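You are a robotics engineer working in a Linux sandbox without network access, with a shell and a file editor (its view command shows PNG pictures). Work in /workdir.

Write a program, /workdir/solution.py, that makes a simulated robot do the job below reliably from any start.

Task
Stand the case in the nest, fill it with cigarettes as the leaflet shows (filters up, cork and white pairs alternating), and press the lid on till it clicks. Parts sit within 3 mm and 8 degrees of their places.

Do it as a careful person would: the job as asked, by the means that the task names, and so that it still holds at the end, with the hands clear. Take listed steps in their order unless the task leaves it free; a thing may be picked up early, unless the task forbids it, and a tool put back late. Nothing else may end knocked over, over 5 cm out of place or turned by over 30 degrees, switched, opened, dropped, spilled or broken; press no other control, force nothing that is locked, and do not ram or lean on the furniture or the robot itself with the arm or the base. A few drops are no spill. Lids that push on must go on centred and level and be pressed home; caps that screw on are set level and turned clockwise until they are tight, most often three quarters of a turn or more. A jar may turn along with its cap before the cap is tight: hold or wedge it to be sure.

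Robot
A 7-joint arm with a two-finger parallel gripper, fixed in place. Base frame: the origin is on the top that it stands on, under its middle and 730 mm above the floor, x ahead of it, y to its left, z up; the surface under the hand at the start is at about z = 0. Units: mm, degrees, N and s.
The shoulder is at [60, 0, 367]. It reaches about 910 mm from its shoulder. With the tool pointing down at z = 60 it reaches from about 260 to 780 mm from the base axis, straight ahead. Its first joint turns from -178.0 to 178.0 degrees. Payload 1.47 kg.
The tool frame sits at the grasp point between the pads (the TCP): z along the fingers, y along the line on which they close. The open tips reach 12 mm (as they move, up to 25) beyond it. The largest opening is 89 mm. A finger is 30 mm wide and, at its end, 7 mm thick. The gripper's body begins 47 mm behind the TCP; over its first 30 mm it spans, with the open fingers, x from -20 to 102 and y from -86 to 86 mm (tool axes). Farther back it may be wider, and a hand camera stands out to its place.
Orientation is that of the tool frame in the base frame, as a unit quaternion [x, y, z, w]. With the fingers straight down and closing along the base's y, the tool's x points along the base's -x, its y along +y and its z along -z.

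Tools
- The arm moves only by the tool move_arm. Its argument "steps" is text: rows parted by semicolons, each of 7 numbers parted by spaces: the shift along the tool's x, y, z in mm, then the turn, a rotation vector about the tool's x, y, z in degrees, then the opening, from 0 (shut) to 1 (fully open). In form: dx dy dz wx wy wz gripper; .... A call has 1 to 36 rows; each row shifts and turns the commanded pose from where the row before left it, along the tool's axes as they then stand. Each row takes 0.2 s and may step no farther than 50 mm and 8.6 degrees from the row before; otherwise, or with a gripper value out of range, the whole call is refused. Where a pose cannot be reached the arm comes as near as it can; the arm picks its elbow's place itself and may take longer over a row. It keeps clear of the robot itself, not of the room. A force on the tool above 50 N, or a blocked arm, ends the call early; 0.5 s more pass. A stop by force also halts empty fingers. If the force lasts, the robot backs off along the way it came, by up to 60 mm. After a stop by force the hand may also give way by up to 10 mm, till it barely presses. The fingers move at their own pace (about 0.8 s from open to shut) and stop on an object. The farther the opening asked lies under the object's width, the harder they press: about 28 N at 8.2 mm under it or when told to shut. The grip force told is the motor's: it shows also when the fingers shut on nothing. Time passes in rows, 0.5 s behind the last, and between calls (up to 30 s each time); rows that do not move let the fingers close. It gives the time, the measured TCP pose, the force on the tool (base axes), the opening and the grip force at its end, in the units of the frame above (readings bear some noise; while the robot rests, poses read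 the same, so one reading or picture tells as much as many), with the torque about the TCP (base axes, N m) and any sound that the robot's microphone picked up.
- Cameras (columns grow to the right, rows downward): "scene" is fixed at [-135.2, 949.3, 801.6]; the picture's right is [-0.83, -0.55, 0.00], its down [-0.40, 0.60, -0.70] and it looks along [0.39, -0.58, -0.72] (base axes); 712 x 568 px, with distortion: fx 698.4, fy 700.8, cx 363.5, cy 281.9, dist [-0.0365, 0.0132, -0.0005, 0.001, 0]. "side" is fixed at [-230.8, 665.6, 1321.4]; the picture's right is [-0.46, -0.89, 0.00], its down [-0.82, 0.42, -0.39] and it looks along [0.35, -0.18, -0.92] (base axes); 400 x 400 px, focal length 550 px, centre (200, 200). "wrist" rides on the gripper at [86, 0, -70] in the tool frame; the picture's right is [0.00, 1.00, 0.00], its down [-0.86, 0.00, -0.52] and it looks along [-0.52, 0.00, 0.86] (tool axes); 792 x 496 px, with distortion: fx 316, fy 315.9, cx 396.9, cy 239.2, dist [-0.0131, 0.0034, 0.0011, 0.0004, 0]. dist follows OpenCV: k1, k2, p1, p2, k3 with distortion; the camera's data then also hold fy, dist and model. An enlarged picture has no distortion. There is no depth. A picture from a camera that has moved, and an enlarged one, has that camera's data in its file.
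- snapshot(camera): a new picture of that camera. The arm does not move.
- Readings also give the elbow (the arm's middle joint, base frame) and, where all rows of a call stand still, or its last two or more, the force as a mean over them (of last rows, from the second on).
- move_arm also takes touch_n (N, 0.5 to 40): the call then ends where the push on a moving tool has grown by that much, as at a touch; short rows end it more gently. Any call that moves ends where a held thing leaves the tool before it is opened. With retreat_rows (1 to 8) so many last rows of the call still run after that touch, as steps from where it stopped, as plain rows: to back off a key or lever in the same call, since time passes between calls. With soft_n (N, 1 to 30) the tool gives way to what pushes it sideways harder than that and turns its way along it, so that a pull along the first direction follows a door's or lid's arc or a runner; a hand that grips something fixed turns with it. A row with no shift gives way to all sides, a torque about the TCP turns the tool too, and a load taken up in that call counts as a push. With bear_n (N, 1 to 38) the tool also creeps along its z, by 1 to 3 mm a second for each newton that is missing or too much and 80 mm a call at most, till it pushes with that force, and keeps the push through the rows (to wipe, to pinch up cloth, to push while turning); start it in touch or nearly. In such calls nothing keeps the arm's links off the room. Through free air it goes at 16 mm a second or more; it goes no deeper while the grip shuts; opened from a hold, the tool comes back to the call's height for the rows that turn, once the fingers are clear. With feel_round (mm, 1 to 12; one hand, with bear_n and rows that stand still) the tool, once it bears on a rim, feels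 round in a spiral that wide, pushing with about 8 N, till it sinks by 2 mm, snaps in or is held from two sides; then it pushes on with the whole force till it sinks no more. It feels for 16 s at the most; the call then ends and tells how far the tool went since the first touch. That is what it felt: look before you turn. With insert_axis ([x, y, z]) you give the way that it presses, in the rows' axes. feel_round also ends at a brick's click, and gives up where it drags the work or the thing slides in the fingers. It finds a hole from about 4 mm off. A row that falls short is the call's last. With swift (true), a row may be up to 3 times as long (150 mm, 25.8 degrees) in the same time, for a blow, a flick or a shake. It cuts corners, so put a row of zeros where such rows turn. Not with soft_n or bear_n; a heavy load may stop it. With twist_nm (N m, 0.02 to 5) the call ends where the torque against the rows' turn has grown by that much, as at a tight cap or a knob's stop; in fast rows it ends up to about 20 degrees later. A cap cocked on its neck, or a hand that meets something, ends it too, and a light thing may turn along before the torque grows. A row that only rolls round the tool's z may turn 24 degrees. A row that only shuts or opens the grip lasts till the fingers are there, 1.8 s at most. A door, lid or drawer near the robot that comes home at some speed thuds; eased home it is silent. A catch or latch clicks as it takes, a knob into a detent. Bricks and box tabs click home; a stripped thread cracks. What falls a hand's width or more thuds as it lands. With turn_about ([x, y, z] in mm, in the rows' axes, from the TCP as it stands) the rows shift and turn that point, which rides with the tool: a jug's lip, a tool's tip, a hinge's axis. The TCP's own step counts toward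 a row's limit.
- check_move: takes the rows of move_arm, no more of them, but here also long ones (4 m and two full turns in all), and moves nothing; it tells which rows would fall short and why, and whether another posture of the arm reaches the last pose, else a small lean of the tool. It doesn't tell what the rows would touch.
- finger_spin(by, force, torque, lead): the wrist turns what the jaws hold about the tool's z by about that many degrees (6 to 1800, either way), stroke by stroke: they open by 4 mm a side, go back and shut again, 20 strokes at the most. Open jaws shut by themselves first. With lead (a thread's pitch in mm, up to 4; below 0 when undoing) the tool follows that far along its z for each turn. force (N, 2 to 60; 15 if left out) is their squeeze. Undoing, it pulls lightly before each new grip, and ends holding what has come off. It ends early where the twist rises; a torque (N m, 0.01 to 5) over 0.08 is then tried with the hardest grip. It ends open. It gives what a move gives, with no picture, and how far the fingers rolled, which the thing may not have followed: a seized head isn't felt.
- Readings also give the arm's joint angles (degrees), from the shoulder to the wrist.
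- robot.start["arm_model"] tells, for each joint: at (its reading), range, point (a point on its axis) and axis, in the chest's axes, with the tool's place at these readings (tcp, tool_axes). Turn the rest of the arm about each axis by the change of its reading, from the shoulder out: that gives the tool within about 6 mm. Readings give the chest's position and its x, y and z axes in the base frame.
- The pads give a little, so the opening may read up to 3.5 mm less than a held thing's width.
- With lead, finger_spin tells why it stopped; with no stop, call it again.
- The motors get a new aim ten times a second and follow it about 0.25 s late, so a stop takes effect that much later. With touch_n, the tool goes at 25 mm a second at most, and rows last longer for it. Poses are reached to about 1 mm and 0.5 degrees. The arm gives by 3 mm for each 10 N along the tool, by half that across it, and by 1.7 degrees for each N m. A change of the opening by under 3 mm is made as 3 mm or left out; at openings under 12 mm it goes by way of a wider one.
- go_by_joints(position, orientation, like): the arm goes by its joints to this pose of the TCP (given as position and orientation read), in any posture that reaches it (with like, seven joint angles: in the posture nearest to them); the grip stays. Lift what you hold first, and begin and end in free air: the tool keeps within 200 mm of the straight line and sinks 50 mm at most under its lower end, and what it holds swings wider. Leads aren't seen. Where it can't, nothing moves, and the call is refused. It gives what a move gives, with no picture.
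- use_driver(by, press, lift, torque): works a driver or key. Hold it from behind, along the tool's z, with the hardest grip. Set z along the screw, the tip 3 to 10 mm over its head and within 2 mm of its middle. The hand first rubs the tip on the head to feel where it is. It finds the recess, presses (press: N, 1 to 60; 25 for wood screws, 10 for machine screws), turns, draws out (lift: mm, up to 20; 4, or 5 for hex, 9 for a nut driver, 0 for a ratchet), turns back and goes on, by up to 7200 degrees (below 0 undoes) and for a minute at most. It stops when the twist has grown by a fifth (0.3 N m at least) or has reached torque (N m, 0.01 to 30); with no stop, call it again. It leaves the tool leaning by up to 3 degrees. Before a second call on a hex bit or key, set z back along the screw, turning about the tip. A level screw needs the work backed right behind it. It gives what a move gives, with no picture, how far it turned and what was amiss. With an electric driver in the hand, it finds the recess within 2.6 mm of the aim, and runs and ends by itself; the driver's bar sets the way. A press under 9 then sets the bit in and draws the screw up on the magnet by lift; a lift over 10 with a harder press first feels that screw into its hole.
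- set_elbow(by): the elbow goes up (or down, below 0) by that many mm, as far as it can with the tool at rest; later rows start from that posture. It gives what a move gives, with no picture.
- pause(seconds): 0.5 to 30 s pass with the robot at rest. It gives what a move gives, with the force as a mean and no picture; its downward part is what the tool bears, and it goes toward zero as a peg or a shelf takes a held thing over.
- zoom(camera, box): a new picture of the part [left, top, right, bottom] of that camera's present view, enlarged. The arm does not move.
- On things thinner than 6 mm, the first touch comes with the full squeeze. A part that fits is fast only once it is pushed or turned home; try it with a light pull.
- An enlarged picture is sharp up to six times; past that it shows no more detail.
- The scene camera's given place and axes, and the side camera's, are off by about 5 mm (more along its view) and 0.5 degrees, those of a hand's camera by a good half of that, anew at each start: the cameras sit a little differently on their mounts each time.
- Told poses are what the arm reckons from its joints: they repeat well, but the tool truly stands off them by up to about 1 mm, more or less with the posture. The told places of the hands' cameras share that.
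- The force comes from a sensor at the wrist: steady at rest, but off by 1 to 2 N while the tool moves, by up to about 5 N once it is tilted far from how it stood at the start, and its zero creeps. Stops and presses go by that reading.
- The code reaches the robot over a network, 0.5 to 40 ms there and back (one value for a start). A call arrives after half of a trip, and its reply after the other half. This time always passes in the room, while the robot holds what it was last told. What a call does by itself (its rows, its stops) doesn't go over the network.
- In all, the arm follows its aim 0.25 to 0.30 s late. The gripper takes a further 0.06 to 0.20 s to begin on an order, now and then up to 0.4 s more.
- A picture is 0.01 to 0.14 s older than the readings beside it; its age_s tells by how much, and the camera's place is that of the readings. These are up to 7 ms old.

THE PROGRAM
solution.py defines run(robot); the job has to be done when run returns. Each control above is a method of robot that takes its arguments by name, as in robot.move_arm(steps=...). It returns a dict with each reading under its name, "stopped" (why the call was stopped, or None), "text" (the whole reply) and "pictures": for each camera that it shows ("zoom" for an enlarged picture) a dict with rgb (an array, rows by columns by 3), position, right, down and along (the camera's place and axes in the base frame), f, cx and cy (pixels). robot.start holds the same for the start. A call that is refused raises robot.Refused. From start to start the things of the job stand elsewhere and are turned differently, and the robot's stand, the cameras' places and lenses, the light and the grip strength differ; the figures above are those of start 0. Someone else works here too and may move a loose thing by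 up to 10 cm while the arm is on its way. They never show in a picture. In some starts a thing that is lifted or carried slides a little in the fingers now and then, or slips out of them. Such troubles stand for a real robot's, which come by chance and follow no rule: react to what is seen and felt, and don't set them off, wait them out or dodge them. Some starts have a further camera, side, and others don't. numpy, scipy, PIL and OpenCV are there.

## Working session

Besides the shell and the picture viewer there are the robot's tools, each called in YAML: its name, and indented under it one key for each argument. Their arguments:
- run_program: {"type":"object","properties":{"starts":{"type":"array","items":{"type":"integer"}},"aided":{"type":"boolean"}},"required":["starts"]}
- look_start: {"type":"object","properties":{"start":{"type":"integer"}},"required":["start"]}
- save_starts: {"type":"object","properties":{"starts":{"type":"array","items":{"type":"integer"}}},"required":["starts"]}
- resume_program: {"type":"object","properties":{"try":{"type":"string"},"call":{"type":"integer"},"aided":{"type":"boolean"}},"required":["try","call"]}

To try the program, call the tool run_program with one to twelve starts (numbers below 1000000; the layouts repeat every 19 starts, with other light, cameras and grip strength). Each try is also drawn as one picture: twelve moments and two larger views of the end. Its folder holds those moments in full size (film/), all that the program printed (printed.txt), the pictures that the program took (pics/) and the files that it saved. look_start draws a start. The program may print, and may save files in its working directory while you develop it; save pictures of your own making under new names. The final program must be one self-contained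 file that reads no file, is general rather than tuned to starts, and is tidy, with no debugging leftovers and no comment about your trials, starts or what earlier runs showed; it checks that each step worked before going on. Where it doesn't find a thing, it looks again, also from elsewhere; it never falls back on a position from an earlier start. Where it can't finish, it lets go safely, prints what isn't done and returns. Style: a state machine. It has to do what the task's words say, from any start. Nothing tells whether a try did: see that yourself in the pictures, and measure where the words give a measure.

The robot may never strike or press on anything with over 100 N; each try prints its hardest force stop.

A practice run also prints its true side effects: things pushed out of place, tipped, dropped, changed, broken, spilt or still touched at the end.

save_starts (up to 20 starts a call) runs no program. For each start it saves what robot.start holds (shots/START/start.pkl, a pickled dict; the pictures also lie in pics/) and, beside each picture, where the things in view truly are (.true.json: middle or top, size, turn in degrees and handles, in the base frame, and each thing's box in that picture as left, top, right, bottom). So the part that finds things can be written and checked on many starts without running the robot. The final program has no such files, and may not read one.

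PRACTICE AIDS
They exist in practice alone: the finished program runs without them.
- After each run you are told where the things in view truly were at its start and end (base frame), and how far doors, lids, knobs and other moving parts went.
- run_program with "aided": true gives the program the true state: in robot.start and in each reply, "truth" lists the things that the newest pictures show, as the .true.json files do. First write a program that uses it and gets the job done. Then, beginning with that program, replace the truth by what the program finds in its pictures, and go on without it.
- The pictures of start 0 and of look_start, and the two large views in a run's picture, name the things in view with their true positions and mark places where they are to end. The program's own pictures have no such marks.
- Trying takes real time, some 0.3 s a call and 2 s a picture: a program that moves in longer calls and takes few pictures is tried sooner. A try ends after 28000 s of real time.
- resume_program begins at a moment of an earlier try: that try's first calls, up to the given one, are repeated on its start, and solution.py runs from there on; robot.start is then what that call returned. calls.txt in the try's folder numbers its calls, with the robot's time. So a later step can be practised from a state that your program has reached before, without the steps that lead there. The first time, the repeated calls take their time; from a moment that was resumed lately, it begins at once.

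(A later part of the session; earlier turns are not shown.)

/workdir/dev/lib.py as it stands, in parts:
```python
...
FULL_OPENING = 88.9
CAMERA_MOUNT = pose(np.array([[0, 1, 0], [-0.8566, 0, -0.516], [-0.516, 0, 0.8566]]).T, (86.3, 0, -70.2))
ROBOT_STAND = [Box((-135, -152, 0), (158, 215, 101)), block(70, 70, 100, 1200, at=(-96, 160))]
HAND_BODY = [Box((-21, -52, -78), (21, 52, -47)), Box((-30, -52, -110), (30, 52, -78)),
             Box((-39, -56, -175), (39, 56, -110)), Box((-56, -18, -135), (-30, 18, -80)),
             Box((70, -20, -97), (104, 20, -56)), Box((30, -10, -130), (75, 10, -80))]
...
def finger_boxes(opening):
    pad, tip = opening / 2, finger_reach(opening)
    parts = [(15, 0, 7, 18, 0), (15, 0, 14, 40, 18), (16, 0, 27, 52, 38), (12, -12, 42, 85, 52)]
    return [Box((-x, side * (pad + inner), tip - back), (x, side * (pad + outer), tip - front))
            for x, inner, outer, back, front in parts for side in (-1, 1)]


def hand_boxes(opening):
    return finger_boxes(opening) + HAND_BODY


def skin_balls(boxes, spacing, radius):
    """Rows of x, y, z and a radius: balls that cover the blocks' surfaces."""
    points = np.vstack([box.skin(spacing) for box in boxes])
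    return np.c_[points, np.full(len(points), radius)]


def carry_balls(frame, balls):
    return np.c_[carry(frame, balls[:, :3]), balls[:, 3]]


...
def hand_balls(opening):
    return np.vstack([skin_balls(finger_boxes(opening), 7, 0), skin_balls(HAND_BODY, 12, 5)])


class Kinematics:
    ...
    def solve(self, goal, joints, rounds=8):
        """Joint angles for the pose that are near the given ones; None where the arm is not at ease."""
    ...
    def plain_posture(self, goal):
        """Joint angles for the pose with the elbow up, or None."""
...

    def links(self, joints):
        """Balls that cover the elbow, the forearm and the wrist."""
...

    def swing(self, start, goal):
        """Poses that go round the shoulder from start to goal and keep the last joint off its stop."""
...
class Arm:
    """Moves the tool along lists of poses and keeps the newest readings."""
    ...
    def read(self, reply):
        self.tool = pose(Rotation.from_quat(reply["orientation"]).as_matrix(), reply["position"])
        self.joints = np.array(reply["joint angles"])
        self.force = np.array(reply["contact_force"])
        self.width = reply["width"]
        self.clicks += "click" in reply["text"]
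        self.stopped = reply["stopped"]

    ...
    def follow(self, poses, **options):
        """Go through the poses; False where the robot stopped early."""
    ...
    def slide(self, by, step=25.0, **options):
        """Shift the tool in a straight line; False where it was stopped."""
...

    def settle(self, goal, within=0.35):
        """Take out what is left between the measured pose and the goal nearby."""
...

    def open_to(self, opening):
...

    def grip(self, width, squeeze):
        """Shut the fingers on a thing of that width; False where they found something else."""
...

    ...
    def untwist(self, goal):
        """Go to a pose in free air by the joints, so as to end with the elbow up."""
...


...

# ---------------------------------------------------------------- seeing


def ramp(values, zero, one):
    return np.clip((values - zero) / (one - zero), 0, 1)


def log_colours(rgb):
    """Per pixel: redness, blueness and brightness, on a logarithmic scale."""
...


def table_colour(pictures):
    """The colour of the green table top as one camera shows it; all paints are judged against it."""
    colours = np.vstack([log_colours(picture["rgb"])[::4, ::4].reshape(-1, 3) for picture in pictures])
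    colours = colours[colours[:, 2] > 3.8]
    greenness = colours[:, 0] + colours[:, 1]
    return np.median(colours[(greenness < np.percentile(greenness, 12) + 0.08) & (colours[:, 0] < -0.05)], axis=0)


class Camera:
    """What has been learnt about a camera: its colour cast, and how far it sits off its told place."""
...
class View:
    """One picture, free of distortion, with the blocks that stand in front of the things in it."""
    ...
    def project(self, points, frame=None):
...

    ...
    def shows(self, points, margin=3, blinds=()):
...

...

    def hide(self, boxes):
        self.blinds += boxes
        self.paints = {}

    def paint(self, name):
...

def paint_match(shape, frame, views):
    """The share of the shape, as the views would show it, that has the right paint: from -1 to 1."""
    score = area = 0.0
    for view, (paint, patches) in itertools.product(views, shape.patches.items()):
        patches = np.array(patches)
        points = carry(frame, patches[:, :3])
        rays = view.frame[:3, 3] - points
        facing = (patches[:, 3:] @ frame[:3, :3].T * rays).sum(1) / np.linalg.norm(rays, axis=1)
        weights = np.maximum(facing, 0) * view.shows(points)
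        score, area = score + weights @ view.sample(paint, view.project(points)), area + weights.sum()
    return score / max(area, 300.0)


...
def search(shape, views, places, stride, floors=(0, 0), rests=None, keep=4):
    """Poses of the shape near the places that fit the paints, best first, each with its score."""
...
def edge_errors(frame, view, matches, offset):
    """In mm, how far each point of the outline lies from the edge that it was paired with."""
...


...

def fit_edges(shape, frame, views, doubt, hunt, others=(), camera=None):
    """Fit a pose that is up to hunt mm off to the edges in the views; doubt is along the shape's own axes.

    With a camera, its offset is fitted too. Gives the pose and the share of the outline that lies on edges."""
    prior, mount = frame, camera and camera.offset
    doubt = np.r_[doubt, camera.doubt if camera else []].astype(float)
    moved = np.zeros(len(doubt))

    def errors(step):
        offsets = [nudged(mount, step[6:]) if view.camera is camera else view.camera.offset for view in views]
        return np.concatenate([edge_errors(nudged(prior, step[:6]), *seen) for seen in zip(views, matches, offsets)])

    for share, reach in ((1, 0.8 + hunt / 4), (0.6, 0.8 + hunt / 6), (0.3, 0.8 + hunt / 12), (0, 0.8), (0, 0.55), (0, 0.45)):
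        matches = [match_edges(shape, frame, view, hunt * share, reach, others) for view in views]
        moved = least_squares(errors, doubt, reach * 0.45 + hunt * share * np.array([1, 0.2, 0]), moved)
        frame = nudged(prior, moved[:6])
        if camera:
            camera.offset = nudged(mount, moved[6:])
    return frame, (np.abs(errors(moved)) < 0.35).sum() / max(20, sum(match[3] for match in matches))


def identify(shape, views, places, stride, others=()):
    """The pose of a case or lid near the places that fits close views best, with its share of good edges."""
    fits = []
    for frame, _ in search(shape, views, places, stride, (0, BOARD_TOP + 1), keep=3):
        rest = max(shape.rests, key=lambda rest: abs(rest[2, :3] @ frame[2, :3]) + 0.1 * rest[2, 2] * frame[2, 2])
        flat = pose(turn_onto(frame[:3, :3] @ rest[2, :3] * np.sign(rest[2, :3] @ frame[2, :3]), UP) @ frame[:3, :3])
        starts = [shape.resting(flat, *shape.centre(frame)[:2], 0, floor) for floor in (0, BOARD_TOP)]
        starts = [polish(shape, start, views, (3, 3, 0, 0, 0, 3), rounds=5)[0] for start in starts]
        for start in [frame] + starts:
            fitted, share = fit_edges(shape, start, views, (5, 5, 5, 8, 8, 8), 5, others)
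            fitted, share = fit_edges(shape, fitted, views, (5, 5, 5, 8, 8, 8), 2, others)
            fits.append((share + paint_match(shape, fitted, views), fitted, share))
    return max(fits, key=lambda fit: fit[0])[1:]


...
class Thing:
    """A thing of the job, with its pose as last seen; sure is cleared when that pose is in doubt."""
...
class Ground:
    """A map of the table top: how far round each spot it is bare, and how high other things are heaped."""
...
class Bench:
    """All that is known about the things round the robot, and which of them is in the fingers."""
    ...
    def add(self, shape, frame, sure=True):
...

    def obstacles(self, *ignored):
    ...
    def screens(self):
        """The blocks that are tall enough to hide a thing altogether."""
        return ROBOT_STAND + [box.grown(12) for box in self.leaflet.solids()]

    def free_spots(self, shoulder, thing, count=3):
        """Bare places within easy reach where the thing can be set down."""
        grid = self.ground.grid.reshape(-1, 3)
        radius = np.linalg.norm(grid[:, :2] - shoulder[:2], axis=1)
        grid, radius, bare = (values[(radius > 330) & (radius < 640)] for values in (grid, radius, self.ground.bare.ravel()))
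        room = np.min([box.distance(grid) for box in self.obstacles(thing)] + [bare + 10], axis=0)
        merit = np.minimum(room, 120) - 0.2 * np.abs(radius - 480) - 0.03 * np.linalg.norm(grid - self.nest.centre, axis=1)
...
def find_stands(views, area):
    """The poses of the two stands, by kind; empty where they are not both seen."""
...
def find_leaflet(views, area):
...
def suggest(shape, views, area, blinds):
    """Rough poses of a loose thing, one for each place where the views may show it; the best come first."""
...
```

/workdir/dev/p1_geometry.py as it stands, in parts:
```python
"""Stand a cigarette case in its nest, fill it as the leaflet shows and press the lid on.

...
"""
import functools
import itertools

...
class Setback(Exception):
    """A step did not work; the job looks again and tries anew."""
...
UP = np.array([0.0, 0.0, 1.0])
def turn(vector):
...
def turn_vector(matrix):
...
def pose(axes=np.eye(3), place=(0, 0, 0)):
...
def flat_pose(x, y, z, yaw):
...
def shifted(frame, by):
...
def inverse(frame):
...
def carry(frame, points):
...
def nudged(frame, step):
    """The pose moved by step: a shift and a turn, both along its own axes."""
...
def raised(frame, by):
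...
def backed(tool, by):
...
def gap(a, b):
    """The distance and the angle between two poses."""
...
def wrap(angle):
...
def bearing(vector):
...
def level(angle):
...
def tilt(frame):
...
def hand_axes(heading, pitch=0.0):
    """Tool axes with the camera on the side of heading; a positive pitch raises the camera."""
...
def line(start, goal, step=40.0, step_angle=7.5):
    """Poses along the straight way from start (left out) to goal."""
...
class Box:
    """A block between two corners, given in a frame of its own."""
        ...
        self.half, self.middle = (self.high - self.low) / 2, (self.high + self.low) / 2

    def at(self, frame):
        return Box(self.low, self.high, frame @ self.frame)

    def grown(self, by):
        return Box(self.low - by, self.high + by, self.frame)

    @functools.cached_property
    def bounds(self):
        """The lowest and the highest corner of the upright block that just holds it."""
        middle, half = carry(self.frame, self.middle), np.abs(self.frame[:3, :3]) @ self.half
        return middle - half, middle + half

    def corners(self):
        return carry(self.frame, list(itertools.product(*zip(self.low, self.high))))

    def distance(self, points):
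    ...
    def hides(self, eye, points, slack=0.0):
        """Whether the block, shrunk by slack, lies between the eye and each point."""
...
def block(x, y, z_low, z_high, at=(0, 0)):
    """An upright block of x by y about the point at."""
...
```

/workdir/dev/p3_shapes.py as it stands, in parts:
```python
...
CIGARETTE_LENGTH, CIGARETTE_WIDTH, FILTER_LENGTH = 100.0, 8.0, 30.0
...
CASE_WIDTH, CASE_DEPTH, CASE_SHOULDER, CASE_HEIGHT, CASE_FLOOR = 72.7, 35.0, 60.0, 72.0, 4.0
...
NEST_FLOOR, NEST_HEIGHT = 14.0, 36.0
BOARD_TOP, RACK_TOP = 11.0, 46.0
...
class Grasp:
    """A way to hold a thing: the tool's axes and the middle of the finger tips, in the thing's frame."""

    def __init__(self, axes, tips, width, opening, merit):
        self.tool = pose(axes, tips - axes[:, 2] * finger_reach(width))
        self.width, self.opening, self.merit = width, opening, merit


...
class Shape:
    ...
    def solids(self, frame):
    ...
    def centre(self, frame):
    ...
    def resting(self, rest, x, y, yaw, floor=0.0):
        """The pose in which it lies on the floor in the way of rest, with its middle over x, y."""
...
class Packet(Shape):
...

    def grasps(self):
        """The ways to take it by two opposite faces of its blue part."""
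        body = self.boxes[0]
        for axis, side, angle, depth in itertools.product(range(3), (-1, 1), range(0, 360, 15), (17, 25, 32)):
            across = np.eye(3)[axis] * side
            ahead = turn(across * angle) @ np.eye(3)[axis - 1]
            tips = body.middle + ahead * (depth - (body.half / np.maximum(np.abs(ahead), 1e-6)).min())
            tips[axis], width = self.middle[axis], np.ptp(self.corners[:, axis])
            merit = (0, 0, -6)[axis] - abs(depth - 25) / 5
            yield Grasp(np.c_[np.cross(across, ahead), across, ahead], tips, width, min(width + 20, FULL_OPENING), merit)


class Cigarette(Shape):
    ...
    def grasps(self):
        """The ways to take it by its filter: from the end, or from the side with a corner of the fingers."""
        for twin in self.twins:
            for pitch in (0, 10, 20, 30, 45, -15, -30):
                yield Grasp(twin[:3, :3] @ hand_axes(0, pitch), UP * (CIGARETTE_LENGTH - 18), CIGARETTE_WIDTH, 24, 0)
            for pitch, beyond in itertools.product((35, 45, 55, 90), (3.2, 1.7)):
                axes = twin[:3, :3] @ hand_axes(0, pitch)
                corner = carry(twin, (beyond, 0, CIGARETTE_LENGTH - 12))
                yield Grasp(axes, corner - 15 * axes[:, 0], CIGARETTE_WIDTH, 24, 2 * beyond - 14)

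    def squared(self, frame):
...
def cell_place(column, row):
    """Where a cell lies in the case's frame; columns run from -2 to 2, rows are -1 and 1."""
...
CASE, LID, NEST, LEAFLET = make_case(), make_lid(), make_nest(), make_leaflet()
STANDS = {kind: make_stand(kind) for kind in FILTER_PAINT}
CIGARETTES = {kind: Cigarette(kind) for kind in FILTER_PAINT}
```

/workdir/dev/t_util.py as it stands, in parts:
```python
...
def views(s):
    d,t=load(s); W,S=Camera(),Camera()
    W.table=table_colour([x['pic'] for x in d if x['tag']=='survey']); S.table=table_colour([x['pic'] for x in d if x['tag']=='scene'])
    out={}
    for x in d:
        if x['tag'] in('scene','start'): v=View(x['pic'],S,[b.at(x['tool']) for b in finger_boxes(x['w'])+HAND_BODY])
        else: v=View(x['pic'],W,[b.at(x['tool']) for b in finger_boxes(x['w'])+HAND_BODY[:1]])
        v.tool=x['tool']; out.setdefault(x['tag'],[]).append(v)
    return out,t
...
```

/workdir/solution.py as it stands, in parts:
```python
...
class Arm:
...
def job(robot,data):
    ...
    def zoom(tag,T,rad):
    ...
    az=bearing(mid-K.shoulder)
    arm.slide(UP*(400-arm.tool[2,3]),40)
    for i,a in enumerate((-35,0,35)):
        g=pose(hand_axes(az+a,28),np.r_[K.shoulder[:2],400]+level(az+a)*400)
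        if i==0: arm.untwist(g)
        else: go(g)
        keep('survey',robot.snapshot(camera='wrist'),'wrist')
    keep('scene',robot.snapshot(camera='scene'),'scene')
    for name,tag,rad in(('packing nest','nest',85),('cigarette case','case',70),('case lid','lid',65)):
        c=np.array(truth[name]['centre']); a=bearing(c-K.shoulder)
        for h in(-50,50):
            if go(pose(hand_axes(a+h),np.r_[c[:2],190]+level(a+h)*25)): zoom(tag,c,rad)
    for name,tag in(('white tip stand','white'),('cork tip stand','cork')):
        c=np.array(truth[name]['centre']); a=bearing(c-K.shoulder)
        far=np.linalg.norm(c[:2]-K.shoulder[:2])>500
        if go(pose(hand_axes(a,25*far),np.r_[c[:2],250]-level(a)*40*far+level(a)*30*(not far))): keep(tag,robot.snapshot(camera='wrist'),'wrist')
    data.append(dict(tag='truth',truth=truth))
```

```bash
cd /workdir/dev; cat > p6_planner.py <<'E'


# ---------------------------------------------------------------- planning

APPROACH, LIFT, HOVER = 55.0, 50.0, 70.0


def clearance(balls, boxes, enough=25.0, floor=0.0):
    """The least distance from the balls to the blocks and the table, counted up to enough."""
    bottoms = balls[:, 2] - balls[:, 3]
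    least = min(enough, bottoms.min() - floor)
    low, high = (balls[:, :3] - balls[:, 3:]).min(0) - enough, (balls[:, :3] + balls[:, 3:]).max(0) + enough
    for box in boxes:
        if (box.bounds[0] < high).all() and (box.bounds[1] > low).all():
            near = balls[bottoms < box.bounds[1][2] + enough]
            least = min(least, (box.distance(near[:, :3]) - near[:, 3]).min())
    return least


@functools.cache
def sweep_balls(opening, width):
    """The room that the hand needs to come in open and shut on that width."""
    hand = hand_balls(opening)
    return np.vstack([hand, hand - (0, 0, APPROACH / 2, 0), skin_balls(finger_boxes(width), 7, 0)])


class Planner:
    """Chooses grasps and ways that the arm can reach and that touch nothing."""

    def __init__(self, arm, bench):
        self.arm, self.bench, self.kinematics = arm, bench, arm.kinematics
        self.random = np.random.default_rng(0)
        self.whim = 0.0

    def load(self, thing, grip):
        return carry_balls(grip, skin_balls(thing.shape.boxes, 7, 0))

    def posture_along(self, poses, joints, boxes):
        """The joint angles at the end of the poses; None if the arm cannot follow them or is not clear."""
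        for frame in poses:
            joints = self.kinematics.solve(frame, joints)
            if joints is None or clearance(self.kinematics.links(joints), boxes) < 12:
                return None
        return joints

    def way(self, start, joints, goal, balls, boxes):
        """Poses from start to goal, up, round and down, with the joint angles at the end; or None."""
        def room(poses):
            return min(clearance(carry_balls(frame, balls), boxes) for frame in poses)

        def above(frame):
            rise = max(0, height - frame[2, 3])
            return shifted(frame, rise * (UP - inward * level(bearing(frame[:3, 3] - self.kinematics.shoulder))))

        for height, inward in itertools.product((0, 190, 240, 290, 350, 420), (0, 0.6)):
            first, last = above(start), above(goal)
            up = line(start, first) if gap(start, first)[0] else []
            down = line(last, goal) if gap(last, goal)[0] else []
            across = self.kinematics.swing(first, last)
            if room([first] + across) < 18 or room([start] + up) < min(8, room([start]) - 0.5):
                continue
            if down and room(down) < min(8, room([goal]) - 0.5):
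                continue
            end = self.posture_along(up + across + down, joints, boxes)
            if end is not None:
                return up + across + down, end
        return None

    def route(self, goal):
        """A way from where the tool is to the goal, for the hand and what it holds; or None."""
        bench, arm = self.bench, self.arm
        balls = hand_balls(arm.opening)
        if bench.held:
            balls = np.vstack([balls, self.load(bench.held, bench.grip)])
        found = self.way(arm.aim, arm.joints, goal, balls, bench.obstacles())
        return found and found[0]

    def strain(self, tools):
        """For many tool poses at once: how awkward each is for the arm; infinite if out of the question."""
        lean = np.degrees(np.arccos(np.clip(-tools[..., 2, 2], -1, 1)))
        wrist = tools[..., :3, 3] - 300 * tools[..., :3, 2] - self.kinematics.shoulder
        stretch = np.linalg.norm(wrist, axis=-1)
        roll = np.abs(wrap(np.degrees(np.arctan2(wrist[..., 1], wrist[..., 0])
                                      - np.arctan2(tools[..., 0, 1], -tools[..., 1, 1]))))
        cost = lean / 10 + np.maximum(stretch - 660, 0) / 10 + np.maximum(300 - stretch, 0) / 15
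        cost += roll / 150 + np.maximum(roll - 130, 0) / 8
        return np.where((lean < 68) & (stretch > 190) & (stretch < 745) & (roll < 170), cost, np.inf)

    def stance(self, tool, grasp, rise, boxes):
        """What it costs to stand at a grasp, back off from it and rise, with the joint angles; or None."""
        sweep = carry_balls(tool, sweep_balls(grasp.opening, grasp.width))
        room = clearance(sweep, boxes, enough=10)
        joints = self.kinematics.plain_posture(tool) if room > 0.6 else None
        if joints is None or any(self.posture_along(line(tool, end), joints, boxes) is None
                                 for end in (backed(tool, APPROACH), raised(tool, rise))):
            return None
        return 10 - room + self.bench.ground.depth(sweep) / 3, joints

    def choose(self, thing, goals, sight=None):
        """The best grasp that serves both where the thing is and at one of the goals, with that goal; or None.

        sight is a point that the hand's camera should see on the way down."""
        grasps = thing.shape.grasps
        tools = np.array([grasp.tool for grasp in grasps])
        costs = self.strain(thing.frame @ tools) - [grasp.merit for grasp in grasps]
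        costs = costs + self.whim * self.random.random(len(grasps)) + self.strain(np.array(goals)[:, None] @ tools)
        boxes = self.bench.obstacles(thing)

        @functools.cache
        def picking(k):
            own = clearance(carry_balls(tools[k], hand_balls(grasps[k].opening)), thing.shape.boxes, floor=-np.inf)
            return self.stance(thing.frame @ tools[k], grasps[k], LIFT, boxes) if own > 3 else None

        best, lowest, trials = None, np.inf, 0
        for g, k in zip(*np.unravel_index(np.argsort(costs, axis=None), costs.shape)):
            if costs[g, k] >= lowest or trials > (150 if best else 1200):
                break
            if not picking(k) or costs[g, k] + picking(k)[0] >= lowest:
                continue
            trials += 1
            tool = goals[g] @ tools[k]
            placing = self.stance(tool, grasps[k], HOVER, boxes)
            if placing:
                eye = carry(raised(tool, HOVER / 2), CAMERA_MOUNT[:3, 3])
                blind = sight is not None and any(box.hides(eye, sight[None])[0] for box in boxes)
                cost = costs[g, k] + picking(k)[0] + placing[0] + 4 * blind
                balls = np.vstack([hand_balls(grasps[k].width), self.load(thing, inverse(tools[k]))])
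                if cost < lowest and self.way(raised(thing.frame @ tools[k], LIFT), picking(k)[1],
                                              raised(tool, HOVER), balls, boxes):
                    best, lowest = (grasps[k], goals[g]), cost
        return best

    def waystations(self, thing):
        """Lists of poses on the bare table from which the thing is easier to take, the more useful list first."""
        shape, shoulder = thing.shape, self.kinematics.shoulder
        spots = self.bench.free_spots(shoulder, thing)
        standing = [shape.resting(np.eye(4), *spot[:2], yaw) for spot in spots for yaw in range(0, 360, 30)]
        lying = [shape.resting(pose(turn([90, 0, 0])) @ twin, *spot[:2], bearing(spot - shoulder) + yaw)
                 for spot in spots for twin in shape.twins[::len(shape.twins) // 2] for yaw in (-30, 0, 180, 210)]
        return [goals for goals in (standing * isinstance(shape, Packet), lying) if goals]

    def viewpoints(self, target, distance, turns, pitch=0):
        """For each turn away from straight out: tool poses from which the hand's camera sees the target."""
        azimuth = bearing(target - self.kinematics.shoulder)
        aside = CAMERA_MOUNT[0, 3] - 0.34 * (distance - CAMERA_MOUNT[2, 3])
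        for angle in turns:
            leaning = [turn(level(azimuth - 90) * lean) @ hand_axes(azimuth + angle, pitch) for lean in (0, 15, 30, 45, -20)]
            tools = [pose(axes, target - axes @ (aside, 0, distance)) for axes in leaning]
            yield [tool for tool in tools if not any(box.hides(carry(tool, CAMERA_MOUNT[:3, 3]), target[None])[0]
                                                     for box in self.bench.screens())]

    def go(self, goal):
        """Move the tool to the goal by a free way; False if there is none."""
        route = self.route(goal)
        if route and not self.arm.follow(route):
            raise Setback(f"the arm was stopped on its way ({self.arm.stopped})")
        return bool(route)

    def go_home(self, azimuth):
        """Rise above everything and take up the plain posture."""
        arm, shoulder = self.arm, self.kinematics.shoulder
        home = pose(hand_axes(azimuth, 28), np.r_[shoulder[:2], 400] + level(azimuth) * 400)
        if not self.go(home):
            out = arm.tool[:3, 3] - shoulder
            arm.slide(UP * max(0, 400 - arm.tool[2, 3]) - level(bearing(out)) * max(0, np.hypot(*out[:2]) - 600), 40)
            arm.untwist(home)
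        elif np.abs(arm.joints - self.kinematics.plain_posture(home)).max() > 25:
            arm.untwist(home)
E
cat > p7_eyes.py <<'E'


# ---------------------------------------------------------------- looking


class Eyes:
    """Takes pictures, and keeps the poses of the things on the bench up to date."""

    def __init__(self, robot, arm, bench, planner):
        self.robot, self.arm, self.bench, self.planner = robot, arm, bench, planner
        self.cameras = {"wrist": Camera(), "scene": Camera()}
        self.lenses = {name: View(robot.start["pictures"][name], camera) for name, camera in self.cameras.items()}
        self.mount = inverse(arm.tool) @ self.lenses["wrist"].told

    def view(self, name, picture):
        arm = self.arm
        hand = hand_boxes(arm.width) if name == "scene" else finger_boxes(arm.width) + HAND_BODY[:1]
        blinds = [box.at(arm.tool) for box in hand]
        if name == "scene":
            blinds += [Box(ball[:3] - 0.8 * ball[3], ball[:3] + 0.8 * ball[3]) for ball in arm.kinematics.links(arm.joints)]
        return View(picture, self.cameras[name], blinds)

    def wide(self, name="wrist"):
        reply = self.robot.snapshot(camera=name)
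        self.arm.read(reply)
        return self.view(name, reply["pictures"][name])

    def close(self, points, margin, name="wrist"):
        """An enlarged view of the points, with margin mm round them."""
        lens = self.lenses[name]
        eye = self.arm.tool @ self.mount @ lens.camera.offset if name == "wrist" else lens.frame
        pixels = lens.project(points, eye)
        border = margin * lens.focal / np.linalg.norm(points.mean(0) - eye[:3, 3])
        size = lens.size * np.clip(((np.ptp(pixels, axis=0) + 2 * border) / lens.size).max(), 1 / 6, 1)
        corner = np.clip((pixels.min(0) + pixels.max(0) - size) / 2, 0, lens.size - size)
        reply = self.robot.zoom(camera=name, box=[int(value) for value in (*corner, *(corner + size))])
        self.arm.read(reply)
        return self.view(name, reply["pictures"]["zoom"])

    def visit(self, target, distance, count, turns=(-50, 50, 0, -100, 100), pitch=0):
        """Stop at up to count places from which the hand's camera sees the target."""
        if self.arm.joints[6] < 0:
            turns = [-angle for angle in turns]
        for tools in self.planner.viewpoints(target, distance, turns, pitch):
            if count and any(self.planner.go(tool) for tool in tools):
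                count -= 1
                yield

    def scan(self, target):
        """Wide views of the table round the target."""
        return [self.wide() for _ in self.visit(np.r_[target[:2], 30], 290, 2, (-45, 45, 0, -90, 90))]

    def survey(self, azimuth):
        """Wide views of the whole work place, from which the cameras' colours are learnt too."""
        views = []
        for angle in (-35, 0, 35):
            self.planner.go_home(azimuth + angle)
            views.append(self.wide())
        self.cameras["wrist"].table = table_colour(views)
        views.append(self.wide("scene"))
        self.cameras["scene"].table = table_colour(views[-1:])
        return views

    def calibrate(self):
        """Measure the nest from all sides, and with it how the hand's camera really sits."""
        nest, camera = self.bench.nest, self.cameras["wrist"]
        corners = carry(nest.frame, NEST.corners)
        views = [self.close(corners, 14) for _ in self.visit(nest.centre, 125, 3, (-110, 0, 110, -60, 60))]
        views += [self.close(corners, 14) for _ in self.visit(nest.centre, 110, 2, (-60, 60, 0, -120, 120), pitch=22)]
        if len(views) < 3:
            raise Setback("the nest cannot be seen from enough sides")
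        camera.offset = np.eye(4)
        frame = search(NEST, views, [nest.centre[:2]], 6, keep=1)[0][0]
        frame, share = fit_edges(NEST, frame, views, ON_THE_TABLE, 8, camera=camera)
        if share < 0.75 or paint_match(NEST, frame, views) < 0.5:
            camera.offset, nest.sure = np.eye(4), False
            raise Setback("the nest is not where it was seen")
        nest.frame = frame

    def examine(self, thing, guess):
        """Look closely at the place of the guess; True if the thing is there."""
        shape, others = thing.shape, self.bench.obstacles(thing)
        corners = carry(guess, shape.corners)
        distance = 115 + max(0, corners[:, 2].max() - shape.centre(guess)[2] - 18)
        views = [self.close(corners, 28) for _ in self.visit(shape.centre(guess), distance, 2)]
        if not views:
            return False
        frame, share = identify(shape, guess, views, others)
        if share < 0.5 or paint_match(shape, frame, views, others) < 0.45:
            return False
        thing.frame, thing.sure = frame, True
        return True

    def locate(self, thing):
        """Measure the thing's pose: where it was last seen, else near there, else anywhere on the table."""
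        thing.sure = False
        if self.examine(thing, thing.frame):
            return
        near, middle = thing.centre, self.bench.nest.centre
        for targets, area in (([near], (*near[:2], 220)), ([stand.centre for stand in self.bench.stands] + [middle], (*middle[:2], 600))):
            views = [view for target in targets for view in self.scan(target)] + [self.wide("scene")]
            for guess in self.bench.suggestions(thing, views, area)[:3]:
                if self.examine(thing, guess):
                    return
        raise Setback(f"the {thing.shape.name} is not to be found")

    def confirm(self, thing, view, doubt, hunt):
        """Refine the pose of a thing that should be in the view; a setback if it is not there."""
        others = self.bench.obstacles(thing) + (self.bench.held.solids() if self.bench.held else [])
        frame, share = fit_edges(thing.shape, thing.frame, [view], doubt, hunt, others)
        if share < 0.45 or paint_match(thing.shape, frame, [view], others) < 0.25:
            thing.sure = False
            raise Setback(f"the {thing.shape.name} is not where it was seen")
        thing.frame = frame

    def feel_grip(self, view):
        """Refine how the held thing sits in the fingers."""
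        bench, tool = self.bench, self.arm.tool
        thing = bench.held
        frame, share = fit_edges(thing.shape, tool @ bench.grip, [view], IN_THE_FINGERS, 6, about=tool)
        if share < 0.45:
            raise Setback(f"the {thing.shape.name} cannot be made out in the fingers")
        thing.frame, bench.grip = frame, inverse(tool) @ frame
E
cat > p8_job.py <<'E'


# ---------------------------------------------------------------- the job

PATTERN = [("cork", -2), ("cork", 0), ("cork", 2), ("white", -1), ("white", 1)]
CASE_SEAT = flat_pose(0, 0, NEST_FLOOR, 0)
LID_SEAT = flat_pose(0, 0, CASE_SHOULDER, 0)
PATIENCE = 25


def seat_error(thing, seat):
    """How far a thing is from a seat: sideways, upwards, and in the angle of its upright axis."""
    frame = inverse(seat) @ thing.frame
    return np.hypot(*frame[:2, 3]), frame[2, 3], tilt(frame)


class Job:
    """The state machine. Each state is a method that returns the next state."""

    def __init__(self, robot):
        self.arm, self.bench = Arm(robot), Bench()
        self.planner = Planner(self.arm, self.bench)
        self.eyes = Eyes(robot, self.arm, self.bench, self.planner)
        self.cells = {}
        self.setbacks = 0

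    def run(self):
        state = self.survey
        while state:
            try:
                state = state()
            except Setback as setback:
                print(f"{state.__name__}: {setback}")
                self.setbacks += 1
                if self.setbacks > 2:
                    return
                self.recover()

    def recover(self):
        arm, bench = self.arm, self.bench
        if bench.held:
            bench.held.sure = False
        bench.held = None
        arm.open_to(min(arm.width + 16, FULL_OPENING))
        arm.slide(UP * 60)

    # ---- states

    def survey(self):
        bench, eyes, scene = self.bench, self.eyes, self.eyes.lenses["scene"].frame
        watched = scene[:3, 3] - scene[:3, 2] * scene[2, 3] / scene[2, 2]
        bench.things, bench.leaflet = [], None
        self.arm.open_to(FULL_OPENING)
        views = eyes.survey(bearing(watched - self.arm.kinematics.shoulder) + 20 * np.sin(2.0 * self.setbacks))
        stands = find_stands(views, (*watched[:2], 800))
        if not stands:
            raise Setback("the stands are not to be found")
        middle = np.mean([frame[:2, 3] for frame in stands.values()], axis=0)
        leaflet = find_leaflet(views, (*middle, 450))
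        if leaflet is None:
            raise Setback("the leaflet is not to be found")
        bench.leaflet = bench.add(LEAFLET, leaflet)
        bench.stands = [bench.add(STANDS[kind], frame) for kind, frame in stands.items()]
        bench.cigarettes = [bench.add(CIGARETTES[kind], frame @ slot) for kind, frame in stands.items() for slot in STANDS[kind].slots]
        for stand in bench.stands:
            views += eyes.scan(stand.centre)
        found = []
        for shape in (NEST, CASE, LID):
            guesses = bench.suggestions(Thing(shape, None), views, (*middle, 550))
            if not guesses:
                raise Setback(f"the {shape.name} is not to be found")
            found.append(bench.add(shape, guesses[0]))
        bench.nest, bench.case, bench.lid = found
        bench.ground = Ground(views, bench.obstacles())
        return self.calibrate

    def calibrate(self):
        if not self.bench.nest.sure:
            self.eyes.locate(self.bench.nest)
        self.eyes.calibrate()
        return self.seat_case

    def seat_case(self):
        case, nest = self.bench.case, self.bench.nest
        if not nest.sure:
            self.eyes.locate(nest)
        self.eyes.locate(case)
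        aside, above, leaning = seat_error(case, nest.frame @ CASE_SEAT)
        if aside < 3 and abs(above) < 2.5 and leaning < 3:
            return self.fill
        if self.fetch(case, nest.frame @ CASE_SEAT):
            self.lower(nest, CASE_SEAT, [36], ON_THE_TABLE)
            self.let_go()
        return self.seat_case

    def fill(self):
        bench, case = self.bench, self.bench.case
        if not case.sure:
            return self.seat_case
        shoulder = self.arm.kinematics.shoulder
        rows = sorted((-1, 1), key=lambda row: np.linalg.norm(carry(case.frame, cell_place(0, row)) - shoulder))
        empty = [(kind, column, row) for kind, column in PATTERN for row in rows if (column, row) not in self.cells]
        if not empty:
            return self.cover
        kind, column, row = empty[0]
        loose = [thing for thing in bench.cigarettes if thing.shape.kind == kind and thing not in self.cells.values()]
        cigarette = min(loose, key=lambda thing: (thing.sure, np.linalg.norm(thing.centre - shoulder)))
        if not cigarette.sure:
            self.eyes.locate(cigarette)
        seat = pose(place=cell_place(column, row) + UP * CASE_FLOOR)
        if self.fetch(cigarette, raised(case.frame @ seat, 40), carry(case.frame, cell_place(column, row) + UP * (CASE_HEIGHT + 1))):
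            self.lower(case, seat, [110, 76], IN_THE_NEST, lowest=50)
            self.let_go()
            cigarette.frame = case.frame @ seat
            self.eyes.confirm(cigarette, self.eyes.close(carry(case.frame, block(72, 35, 60, 104).corners()), 8), (1, 1, 1.5, 1, 1, 0.01), 2)
            self.cells[column, row] = cigarette
        return self.fill

    def cover(self):
        case, lid = self.bench.case, self.bench.lid
        self.eyes.locate(lid)
        if self.fetch(lid, case.frame @ LID_SEAT):
            self.lower(case, LID_SEAT, [54], IN_THE_NEST)
            return self.press
        return self.cover

    def press(self):
        return None

    # ---- handling

    def fetch(self, thing, goal, sight=None):
        """Pick the thing up so that it can be brought to the goal.

        Where no grasp allows that, it is set down in a handier way instead, and the answer is False."""
        plan = self.planner.choose(thing, [goal @ twin for twin in thing.shape.twins], sight)
        if plan:
            self.pick(thing, *plan)
            return True
        for goals in self.planner.waystations(thing):
            plan = self.planner.choose(thing, goals)
            if plan:
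                self.pick(thing, *plan)
                self.lower(None, plan[1], [25])
                self.let_go()
                return False
        thing.sure = False
        raise Setback(f"the {thing.shape.name} cannot be taken")

    def travel(self, goal):
        if not self.planner.go(goal):
            self.planner.go_home(bearing(self.arm.tool[:3, 3] - self.arm.kinematics.shoulder))
            if not self.planner.go(goal):
                raise Setback("there is no free way")

    def pick(self, thing, grasp, goal):
        arm, bench, shape = self.arm, self.bench, thing.shape
        self.goal = goal
        arm.opening = grasp.opening
        self.travel(backed(thing.frame @ grasp.tool, APPROACH))
        racked = isinstance(shape, Cigarette) and tilt(thing.frame) < 10
        view = self.eyes.close(carry(thing.frame, shape.corners), 16)
        self.eyes.confirm(thing, view, (5, 5, 0.3, 0.3, 0.3, 0.01) if racked else (1.5, 1.5, 1.5, 1, 1, 1), 10 if racked else 4)
        tool = thing.frame @ grasp.tool
        arm.follow(line(arm.aim, backed(tool, APPROACH - 12)))
        arm.settle(backed(tool, APPROACH - 12))
        arm.slide(tool[:3, 2] * (APPROACH - 12), 5, touch_n=5)
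        thing.sure = False
        if gap(arm.tool, tool)[0] > 3.5:
            raise Setback(f"the fingers met something on their way to the {shape.name}")
        if not arm.grip(grasp.width, shape.squeeze):
            raise Setback(f"the fingers missed the {shape.name}")
        bench.held, bench.grip = thing, inverse(arm.tool) @ thing.frame
        bench.grip[1, 3] = inverse(grasp.tool)[1, 3]
        self.grasp = grasp
        if not arm.slide(UP * LIFT, 15):
            raise Setback(f"the {shape.name} does not come free")

    def lower(self, target, seat, heights, doubt=None, lowest=0):
        """Line the held thing up over its seat on the target at each height, and lower it till it touches."""
        arm, bench, eyes, thing = self.arm, self.bench, self.eyes, self.bench.held
        base = target.frame if target else np.eye(4)
        seat = min((seat @ twin for twin in thing.shape.twins), key=lambda option: gap(base @ option, self.goal)[1])

        def hover(height):
            return raised((target.frame if target else base) @ seat, height) @ inverse(bench.grip)

        self.travel(hover(heights[0] + 8))
        for height in heights:
            for _ in range(4):
                if height != heights[0] and not arm.follow(line(arm.aim, hover(height), 5), touch_n=3):
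                    raise Setback(f"the {thing.shape.name} touched something on its way down")
                points = np.vstack([carry(arm.tool @ bench.grip, thing.shape.corners), carry(base @ seat, thing.shape.corners)[:0]])
                if target:
                    points = np.vstack([points, carry(target.frame, target.shape.boxes[-1].corners())])
                view = eyes.close(points, 8)
                before = bench.grip
                eyes.feel_grip(view)
                if target:
                    eyes.confirm(target, view, doubt, 2.5)
                arm.settle(hover(height))
                if gap(before, bench.grip)[0] < 1.5:
                    break
        boxes, balls = bench.obstacles(), sweep_balls(self.grasp.opening, self.grasp.width)
        depth = heights[-1] + 1.5
        while lowest and depth > heights[-1] - lowest and clearance(carry_balls(raised(arm.tool, -depth), balls), boxes) < 4:
            depth -= 2
        arm.slide(-UP * depth, 4, touch_n=4)
        thing.frame = arm.tool @ bench.grip

    def let_go(self):
        arm, bench = self.arm, self.bench
        bench.held.frame, bench.held = arm.tool @ bench.grip, None
        arm.open_to(self.grasp.opening)
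        arm.slide(-arm.tool[:3, 2] * APPROACH)


def run(robot):
    Job(robot).run()
E
python - <<'E'
s=open('p3_shapes.py').read()
s=s.replace("    def grasps(self):","    @functools.cached_property\n    def grasps(self):")
s=s.replace('''        body = self.boxes[0]
        for axis''','''        body, grasps = self.boxes[0], []
        for axis''')
s=s.replace("            yield Grasp(np.c_[np.cross(across, ahead), across, ahead], tips, width, min(width + 20, FULL_OPENING), merit)\n","            grasps.append(Grasp(np.c_[np.cross(across, ahead), across, ahead], tips, width, merit))\n        return grasps\n")
s=s.replace('''        for twin in self.twins:
            for pitch in (0''','''        grasps = []
        for twin in self.twins:
            for pitch in (0''')
s=s.replace("yield Grasp(twin[:3, :3] @ hand_axes(0, pitch), UP * (CIGARETTE_LENGTH - 18), CIGARETTE_WIDTH, 24, 0)","grasps.append(Grasp(twin[:3, :3] @ hand_axes(0, pitch), UP * (CIGARETTE_LENGTH - 18), CIGARETTE_WIDTH, 0))")
s=s.replace("yield Grasp(axes, corner - 15 * axes[:, 0], CIGARETTE_WIDTH, 24, 2 * beyond - 14)\n","grasps.append(Grasp(axes, corner - 15 * axes[:, 0], CIGARETTE_WIDTH, 2 * beyond - 14))\n        return grasps\n")
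s=s.replace("def __init__(self, axes, tips, width, opening, merit):","def __init__(self, axes, tips, width, merit):").replace("self.width, self.opening, self.merit = width, opening, merit","self.width, self.opening, self.merit = width, min(width + 16, FULL_OPENING), merit")
open('p3_shapes.py','w').write(s)

s=open('p4_vision.py').read()
s=s.replace('''def table_colour(pictures):''','def table_colour(views):').replace('''log_colours(picture["rgb"])[::4, ::4].reshape(-1, 3) for picture in pictures''','''log_colours(view.rgb)[::4, ::4].reshape(-1, 3) for view in views''')
s=s.replace("def paint_match(shape, frame, views):","def paint_match(shape, frame, views, others=()):").replace("np.maximum(facing, 0) * view.shows(points)","np.maximum(facing, 0) * view.shows(points, blinds=others)")
s=s.replace('''def fit_edges(shape, frame, views, doubt, hunt, others=(), camera=None):
    """Fit a pose that is up to hunt mm off to the edges in the views; doubt is along the shape's own axes.

    With a camera, its offset is fitted too. Gives the pose and the share of the outline that lies on edges."""
    prior, mount = frame, camera and camera.offset
''','''def fit_edges(shape, frame, views, doubt, hunt, others=(), about=None, camera=None):
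    """Fit a pose that is up to hunt mm off to the edges in the views.

    doubt holds for shifts and turns of the frame about, by default upright at the shape's middle. With a camera,
    its offset is fitted too. Gives the pose and the share of the outline that lies on edges."""
    about = pose(place=shape.centre(frame)) if about is None else about
    prior, mount = inverse(about) @ frame, camera and camera.offset
''')
s=s.replace("edge_errors(nudged(prior, step[:6]), *seen)","edge_errors(nudged(about, step[:6]) @ prior, *seen)").replace("frame = nudged(prior, moved[:6])","frame = nudged(about, moved[:6]) @ prior")
s=s.replace('''def identify(shape, views, places, stride, others=()):''','''def identify(shape, guess, views, others=()):''')
s=s.replace("search(shape, views, places, stride, (0, BOARD_TOP + 1), keep=3)","search(shape, views, [shape.centre(guess)[:2]], 7, shape.floors, keep=3)")
s=s.replace('''    fits = []
    for frame, _ in search''','''    frame, share = fit_edges(shape, guess, views, (3, 3, 3, 4, 4, 4), 4, others)
    fits = [(share + paint_match(shape, frame, views, others), frame, share)]
    for frame, _ in search''')
s=s.replace("share + paint_match(shape, fitted, views), fitted","share + paint_match(shape, fitted, views, others), fitted")
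s=s.replace('''# ---------------------------------------------------------------- seeing

''','''# ---------------------------------------------------------------- seeing

# Doubts: how far a pose may be off, in shifts along x, y, z and in turns about them.
ON_THE_TABLE = (5, 5, 0.2, 0.1, 0.1, 3)
IN_THE_NEST = (1, 1, 0.3, 0.3, 0.3, 0.7)
IN_THE_FINGERS = (1.5, 0.4, 3, 0.4, 4, 0.4)
''')
open('p4_vision.py','w').write(s)

s=open('p5_bench.py').read()
s=s.replace('''        return ROBOT_STAND + [box.grown(12) for box in self.leaflet.solids()]
''','''        return ROBOT_STAND + [box.grown(12) for box in self.leaflet.solids()]

    def suggestions(self, thing, views, area):
        """Rough poses for a thing that is sought, leaving out what is known to be something else."""
        alike = [other for other in self.things if other is not thing and other.sure and other.shape.telltale == thing.shape.telltale]
        masks = [box.grown(2) for other in alike for box in other.solids()]
        return suggest(thing.shape, [view.without(masks) for view in views], area, self.screens())
''')
open('p5_bench.py','w').write(s)
s=open('p4_vision.py').read()
s=s.replace('''    def hide(self, boxes):
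        self.blinds += boxes
        self.paints = {}
''','''    def without(self, boxes):
        """The same view with more blocks blanked out."""
        view = copy.copy(self)
        view.blinds, view.paints = self.blinds + boxes, {}
        return view
''')
open('p4_vision.py','w').write(s)
s=open('p1_geometry.py').read()
s=s.replace("import functools\n","import copy\nimport functools\n")
open('p1_geometry.py','w').write(s)
s=open('t_util.py').read()
s=s.replace("table_colour([x['pic'] for","table_colour([View(x['pic'],W) for")
open('t_util.py','w').write(s)
E
cat > z_dev.py <<'E'


# ================= DEV ONLY
import pickle, time, builtins, traceback
np.set_printoptions(linewidth=200,precision=1,suppress=True)
LOG=[]; REC=[]; CTX={}
def log(*a): LOG.append(f"[{len(REC)-1}] "+' '.join(str(x) for x in a))
class Rec:
    def __init__(s,robot): s.r=robot; s.start=robot.start; s.Refused=robot.Refused; s.truth={}; REC.append(('start',{},robot.start))
    def __getattr__(s,n):
        def f(**k):
            r=getattr(s.r,n)(**k); REC.append((n,k,r))
            if r.get('stopped') or 'click' in r['text'] or 'thud' in r['text']: log('  REPLY',n,r['text'][:r['text'].find('clock')][:160].replace('\n',' ') ,'|', [l for l in r['text'].split('\n') if 'sound' in l or 'click' in l or 'thud' in l], r['contact_force'],r['width'])
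            return r
        return f
def truth_err(shape,frame):
    T=next((r['truth'] for n,k,r in REC[::-1] if 'truth' in r),None)
    if T is None: return ''
    T=T['things'] if isinstance(T,dict) else T
    key={'case':'cigarette case','lid':'case lid','nest':'packing nest'}.get(shape.name,shape.name.replace(' ','-tipped '))
    c=[t for t in T if t['name']==key and 'centre' in t]
    if not c: return ''
    t=min(c,key=lambda t:np.linalg.norm(shape.centre(frame)-t['centre']))
    return f"err {shape.centre(frame)-t['centre']} tilt {t['tilt']}"
def spy(cls,name,after):
    old=getattr(cls,name)
    def f(self,*a,**k):
        t0=time.process_time(); r=old(self,*a,**k); after(self,r,time.process_time()-t0,*a,**k); return r
    f.__name__=name; setattr(cls,name,f)
_fit=fit_edges; FITS=[]
def fit_edges(shape,frame,views,doubt,hunt,others=(),about=None,camera=None):
    r=_fit(shape,frame,views,doubt,hunt,others,about,camera); CTX['fit']=(shape,frame,r[0],r[1],views,others); return r
def desc(tag):
    shape,prior,f,q,views,others=CTX['fit']
    log(tag,shape.name,shape.centre(f),f'tilt {tilt(f):.1f} moved',shape.centre(f)-shape.centre(prior),f'{gap(f,prior)[1]:.1f}deg q{q:.2f} m{paint_match(shape,f,views,others):.2f}',truth_err(shape,f))
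def wrap_try(cls,name):
    old=getattr(cls,name)
    def f(self,*a,**k):
        try: return old(self,*a,**k)
        finally: desc(name)
    setattr(cls,name,f)
for n in('confirm','feel_grip'): wrap_try(Eyes,n)
_ident=identify
def identify(shape,guess,views,others=()):
    r=_ident(shape,guess,views,others); CTX['fit']=(shape,guess,r[0],r[1],views,others); desc('identify'); return r
spy(Eyes,'calibrate',lambda s,r,t:(desc('calibrate'),log('  cam',s.cameras['wrist'].offset[:3,3],np.round(turn_vector(s.cameras['wrist'].offset[:3,:3])*10))))
def _ch(s,r,t,thing,goals,sight=None):
    if not r: return log('choose',thing.shape.name,len(goals),'NONE',f'{t:.1f}s')
    a,b=thing.frame@r[0].tool,r[1]@r[0].tool
    log('choose',thing.shape.name,len(goals),f'w{r[0].width:.0f} lean {180-tilt(a):.0f}/{180-tilt(b):.0f} head {bearing(a[:3,0]):.0f}/{bearing(b[:3,0]):.0f} to',r[1][:3,3],f'{t:.1f}s')
spy(Planner,'choose',_ch)
spy(Arm,'untwist',lambda s,r,t,g:log('untwist'))
spy(Arm,'grip',lambda s,r,t,*a:log('grip',r,s.width))
spy(Job,'let_go',lambda s,r,t,*a:log('let go'))
def print(*a): builtins.print(*a); log('PRINT',*a)
def run(robot):
    t0=time.process_time()
    try: CTX['job']=job=Job(Rec(robot)); job.run()
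    except Exception: log(traceback.format_exc()); builtins.print(traceback.format_exc()[-600:])
    finally:
        builtins.print(f'calls {len(REC)} cpu {time.process_time()-t0:.0f}')
        if not CTX.get('replay'):
            open('log.txt','w').write('\n'.join(LOG)+'\n')
            pickle.dump([(n,k,{**r,'pictures':{a:{**p,'rgb':cv2.imencode('.png',p['rgb'])[1]} for a,p in (r.get('pictures') or {}).items()}}) for n,k,r in REC],open('rec.pkl','wb'))
E
cat > build.sh <<'E'
cd /workdir/dev; cat $(ls p[0-9]_*.py) > lib.py; cat lib.py z_dev.py > devlib.py
[ "$1" = dev ] && cp devlib.py ../solution.py
[ "$1" = final ] && cp lib.py ../solution.py
python -c "import devlib"
E
sed -i 's/        return ROBOT_STAND + \[box.grown(12) for box in self.leaflet.solids()\]/        return ROBOT_STAND + [box.grown(12) for box in self.leaflet.solids()]/' p5_bench.py; sh build.sh dev; python -m pyflakes lib.py 2>&1 | head
```

```text
python3.13: No module named pyflakes
```

run_program:
  starts: [0]
  aided: true

```text
start 0: the program ran to its end; ended at 6 s after 3 calls; force stops 0; side effects: none; picture: runs/011_start0/film.png
truly, at the start (base frame, mm): packing nest middle [264.0, 480.0, 18.0], turned -153.0 degrees; cigarette case middle [237.0, 216.0, 47.0], turned -38.0 degrees; cork-tipped cigarette middle [225.0, 730.0, 61.0], turned 90.0 degrees; cork-tipped cigarette middle [225.0, 675.0, 61.0], turned 90.0 degrees; cork-tipped cigarette middle [225.0, 620.0, 61.0], turned 90.0 degrees; cork-tipped cigarette middle [305.0, 730.0, 61.0], turned 90.0 degrees; cork-tipped cigarette middle [305.0, 675.0, 61.0], turned 90.0 degrees; cork-tipped cigarette middle [305.0, 620.0, 61.0], turned 90.0 degrees; white-tipped cigarette middle [305.0,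 275.0, 61.0], turned 90.0 degrees; white-tipped cigarette middle [305.0, 225.0, 61.0], turned 90.0 degrees; white-tipped cigarette middle [305.0, 175.0, 61.0], turned 90.0 degrees; white-tipped cigarette middle [305.0, 125.0, 61.0], turned 90.0 degrees; case lid middle [380.0, 94.0, 18.0], turned -85.0 degrees
truly, at the end (base frame, mm): packing nest middle [264.0, 480.0, 18.0], turned -153.0 degrees; cigarette case middle [237.0, 216.0, 47.0], turned -38.0 degrees; cork-tipped cigarette middle [225.0, 730.0, 61.0], turned 90.0 degrees; cork-tipped cigarette middle [225.0, 675.0, 61.0], turned 90.0 degrees; cork-tipped cigarette middle [225.0, 620.0, 61.0], turned 90.0 degrees; cork-tipped cigarette middle [305.0, 730.0, 61.0], turned 90.0 degrees; cork-tipped cigarette middle [305.0, 675.0, 61.0], turned 90.0 degrees; cork-tipped cigarette middle [305.0, 620.0, 61.0], turned 90.0 degrees; white-tipped cigarette middle [305.0, 275.0, 61.0], turned 90.0 degrees; white-tipped cigarette middle [305.0, 225.0, 61.0], turned 90.0 degrees; white-tipped cigarette middle [305.0, 175.0, 61.0], turned 90.0 degrees; white-tipped cigarette middle [305.0, 125.0, 61.0], turned 90.0 degrees; case lid middle [380.0, 94.0, 18.0], turned -85.0 degrees; case leaflet middle [534.0, 347.0, 133.0], turned -88.0 degrees; filter flannel middle [375.0, -53.0, 20.0], its own corners [[363.0, -58.0, 1.0], [298.0, -140.0, 10.0], [328.0, -141.0, 41.0], [498.0, 9.0, 1.0]], 26% lying open; white tip stand middle [265.0, 200.0, 23.0], turned -90.0 degrees
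ine 1351, in run
    state = state()
  File "solution.py", line 1374, in survey
    views = eyes.survey(bearing(watched - self.arm.kinematics.shoulder) + 20 * np.sin(2.0 * self.setbacks))
  File "solution.py", line 1255, in survey
    views.append(self.wide())
                 ~~~~~~~~~^^
  File "solution.py", line 1222, in wide
    self.arm.read(reply)
    ~~~~~~~~~~~~~^^^^^^^
  File "solution.py", line 291, in read
    self.tool = pose(Rotation.from_quat(reply["orientation"]).as_matrix(), reply["position"])
                                        ~~~~~^^^^^^^^^^^^^^^
KeyError: 'orientation'

calls 4 cpu 0
```

```bash
cd /workdir/dev; wc -l p*.py; python - <<'E'
import pickle
R=pickle.load(open('/workdir/runs/011_start0/rec.pkl','rb'))
print(R[-1][2].keys(), R[-1][2]['text'][:300]); print(R[-2][2]['text'][:600])
s=open('p7_eyes.py').read()
s=s.replace('''        reply = self.robot.snapshot(camera=name)
        self.arm.read(reply)
        return self.view(name, reply["pictures"][name])''','''        return self.view(name, self.robot.snapshot(camera=name)["pictures"][name])''')
s=s.replace('''        self.arm.read(reply)
''','')
open('p7_eyes.py','w').write(s)
s=open('z_dev.py').read()
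s=s.replace("r['contact_force'],r['width'])","r.get('contact_force'),r.get('width'))")
open('z_dev.py','w').write(s)
E
sh build.sh dev
```

```text
  170 p1_geometry.py
  187 p2_arm.py
  232 p3_shapes.py
  329 p4_vision.py
  111 p5_bench.py
  168 p6_planner.py
  123 p7_eyes.py
  219 p8_job.py
 1539 total
dict_keys(['stopped', 'text', 'taken', 'truth', 'pictures']) taken
clock: 6.0
position: [443.3, 114.9, 399.3]
orientation: [0.96, 0.141, 0.239, -0.036]
contact_force: [-0.8, 0.2, -0.6]
moment: [0.0, -0.14, -0.04]
width: 88.8
gripper_force: 0.0
joint angles: [37.2, -37.9, -18.0, 146.9, -18.5, 42.5, 14.0]
elbow: [-42.0, -97.9, 629.0]
joints allow a turn about the tool's z of: [210.0, -220.0]
chest position: [0.0, 0.0, 367.1]
chest axes: [[1.0, 0.0, 0.0], [0.0, 1.0, 0.0], [0.0, 0.0, 1.0]]
```

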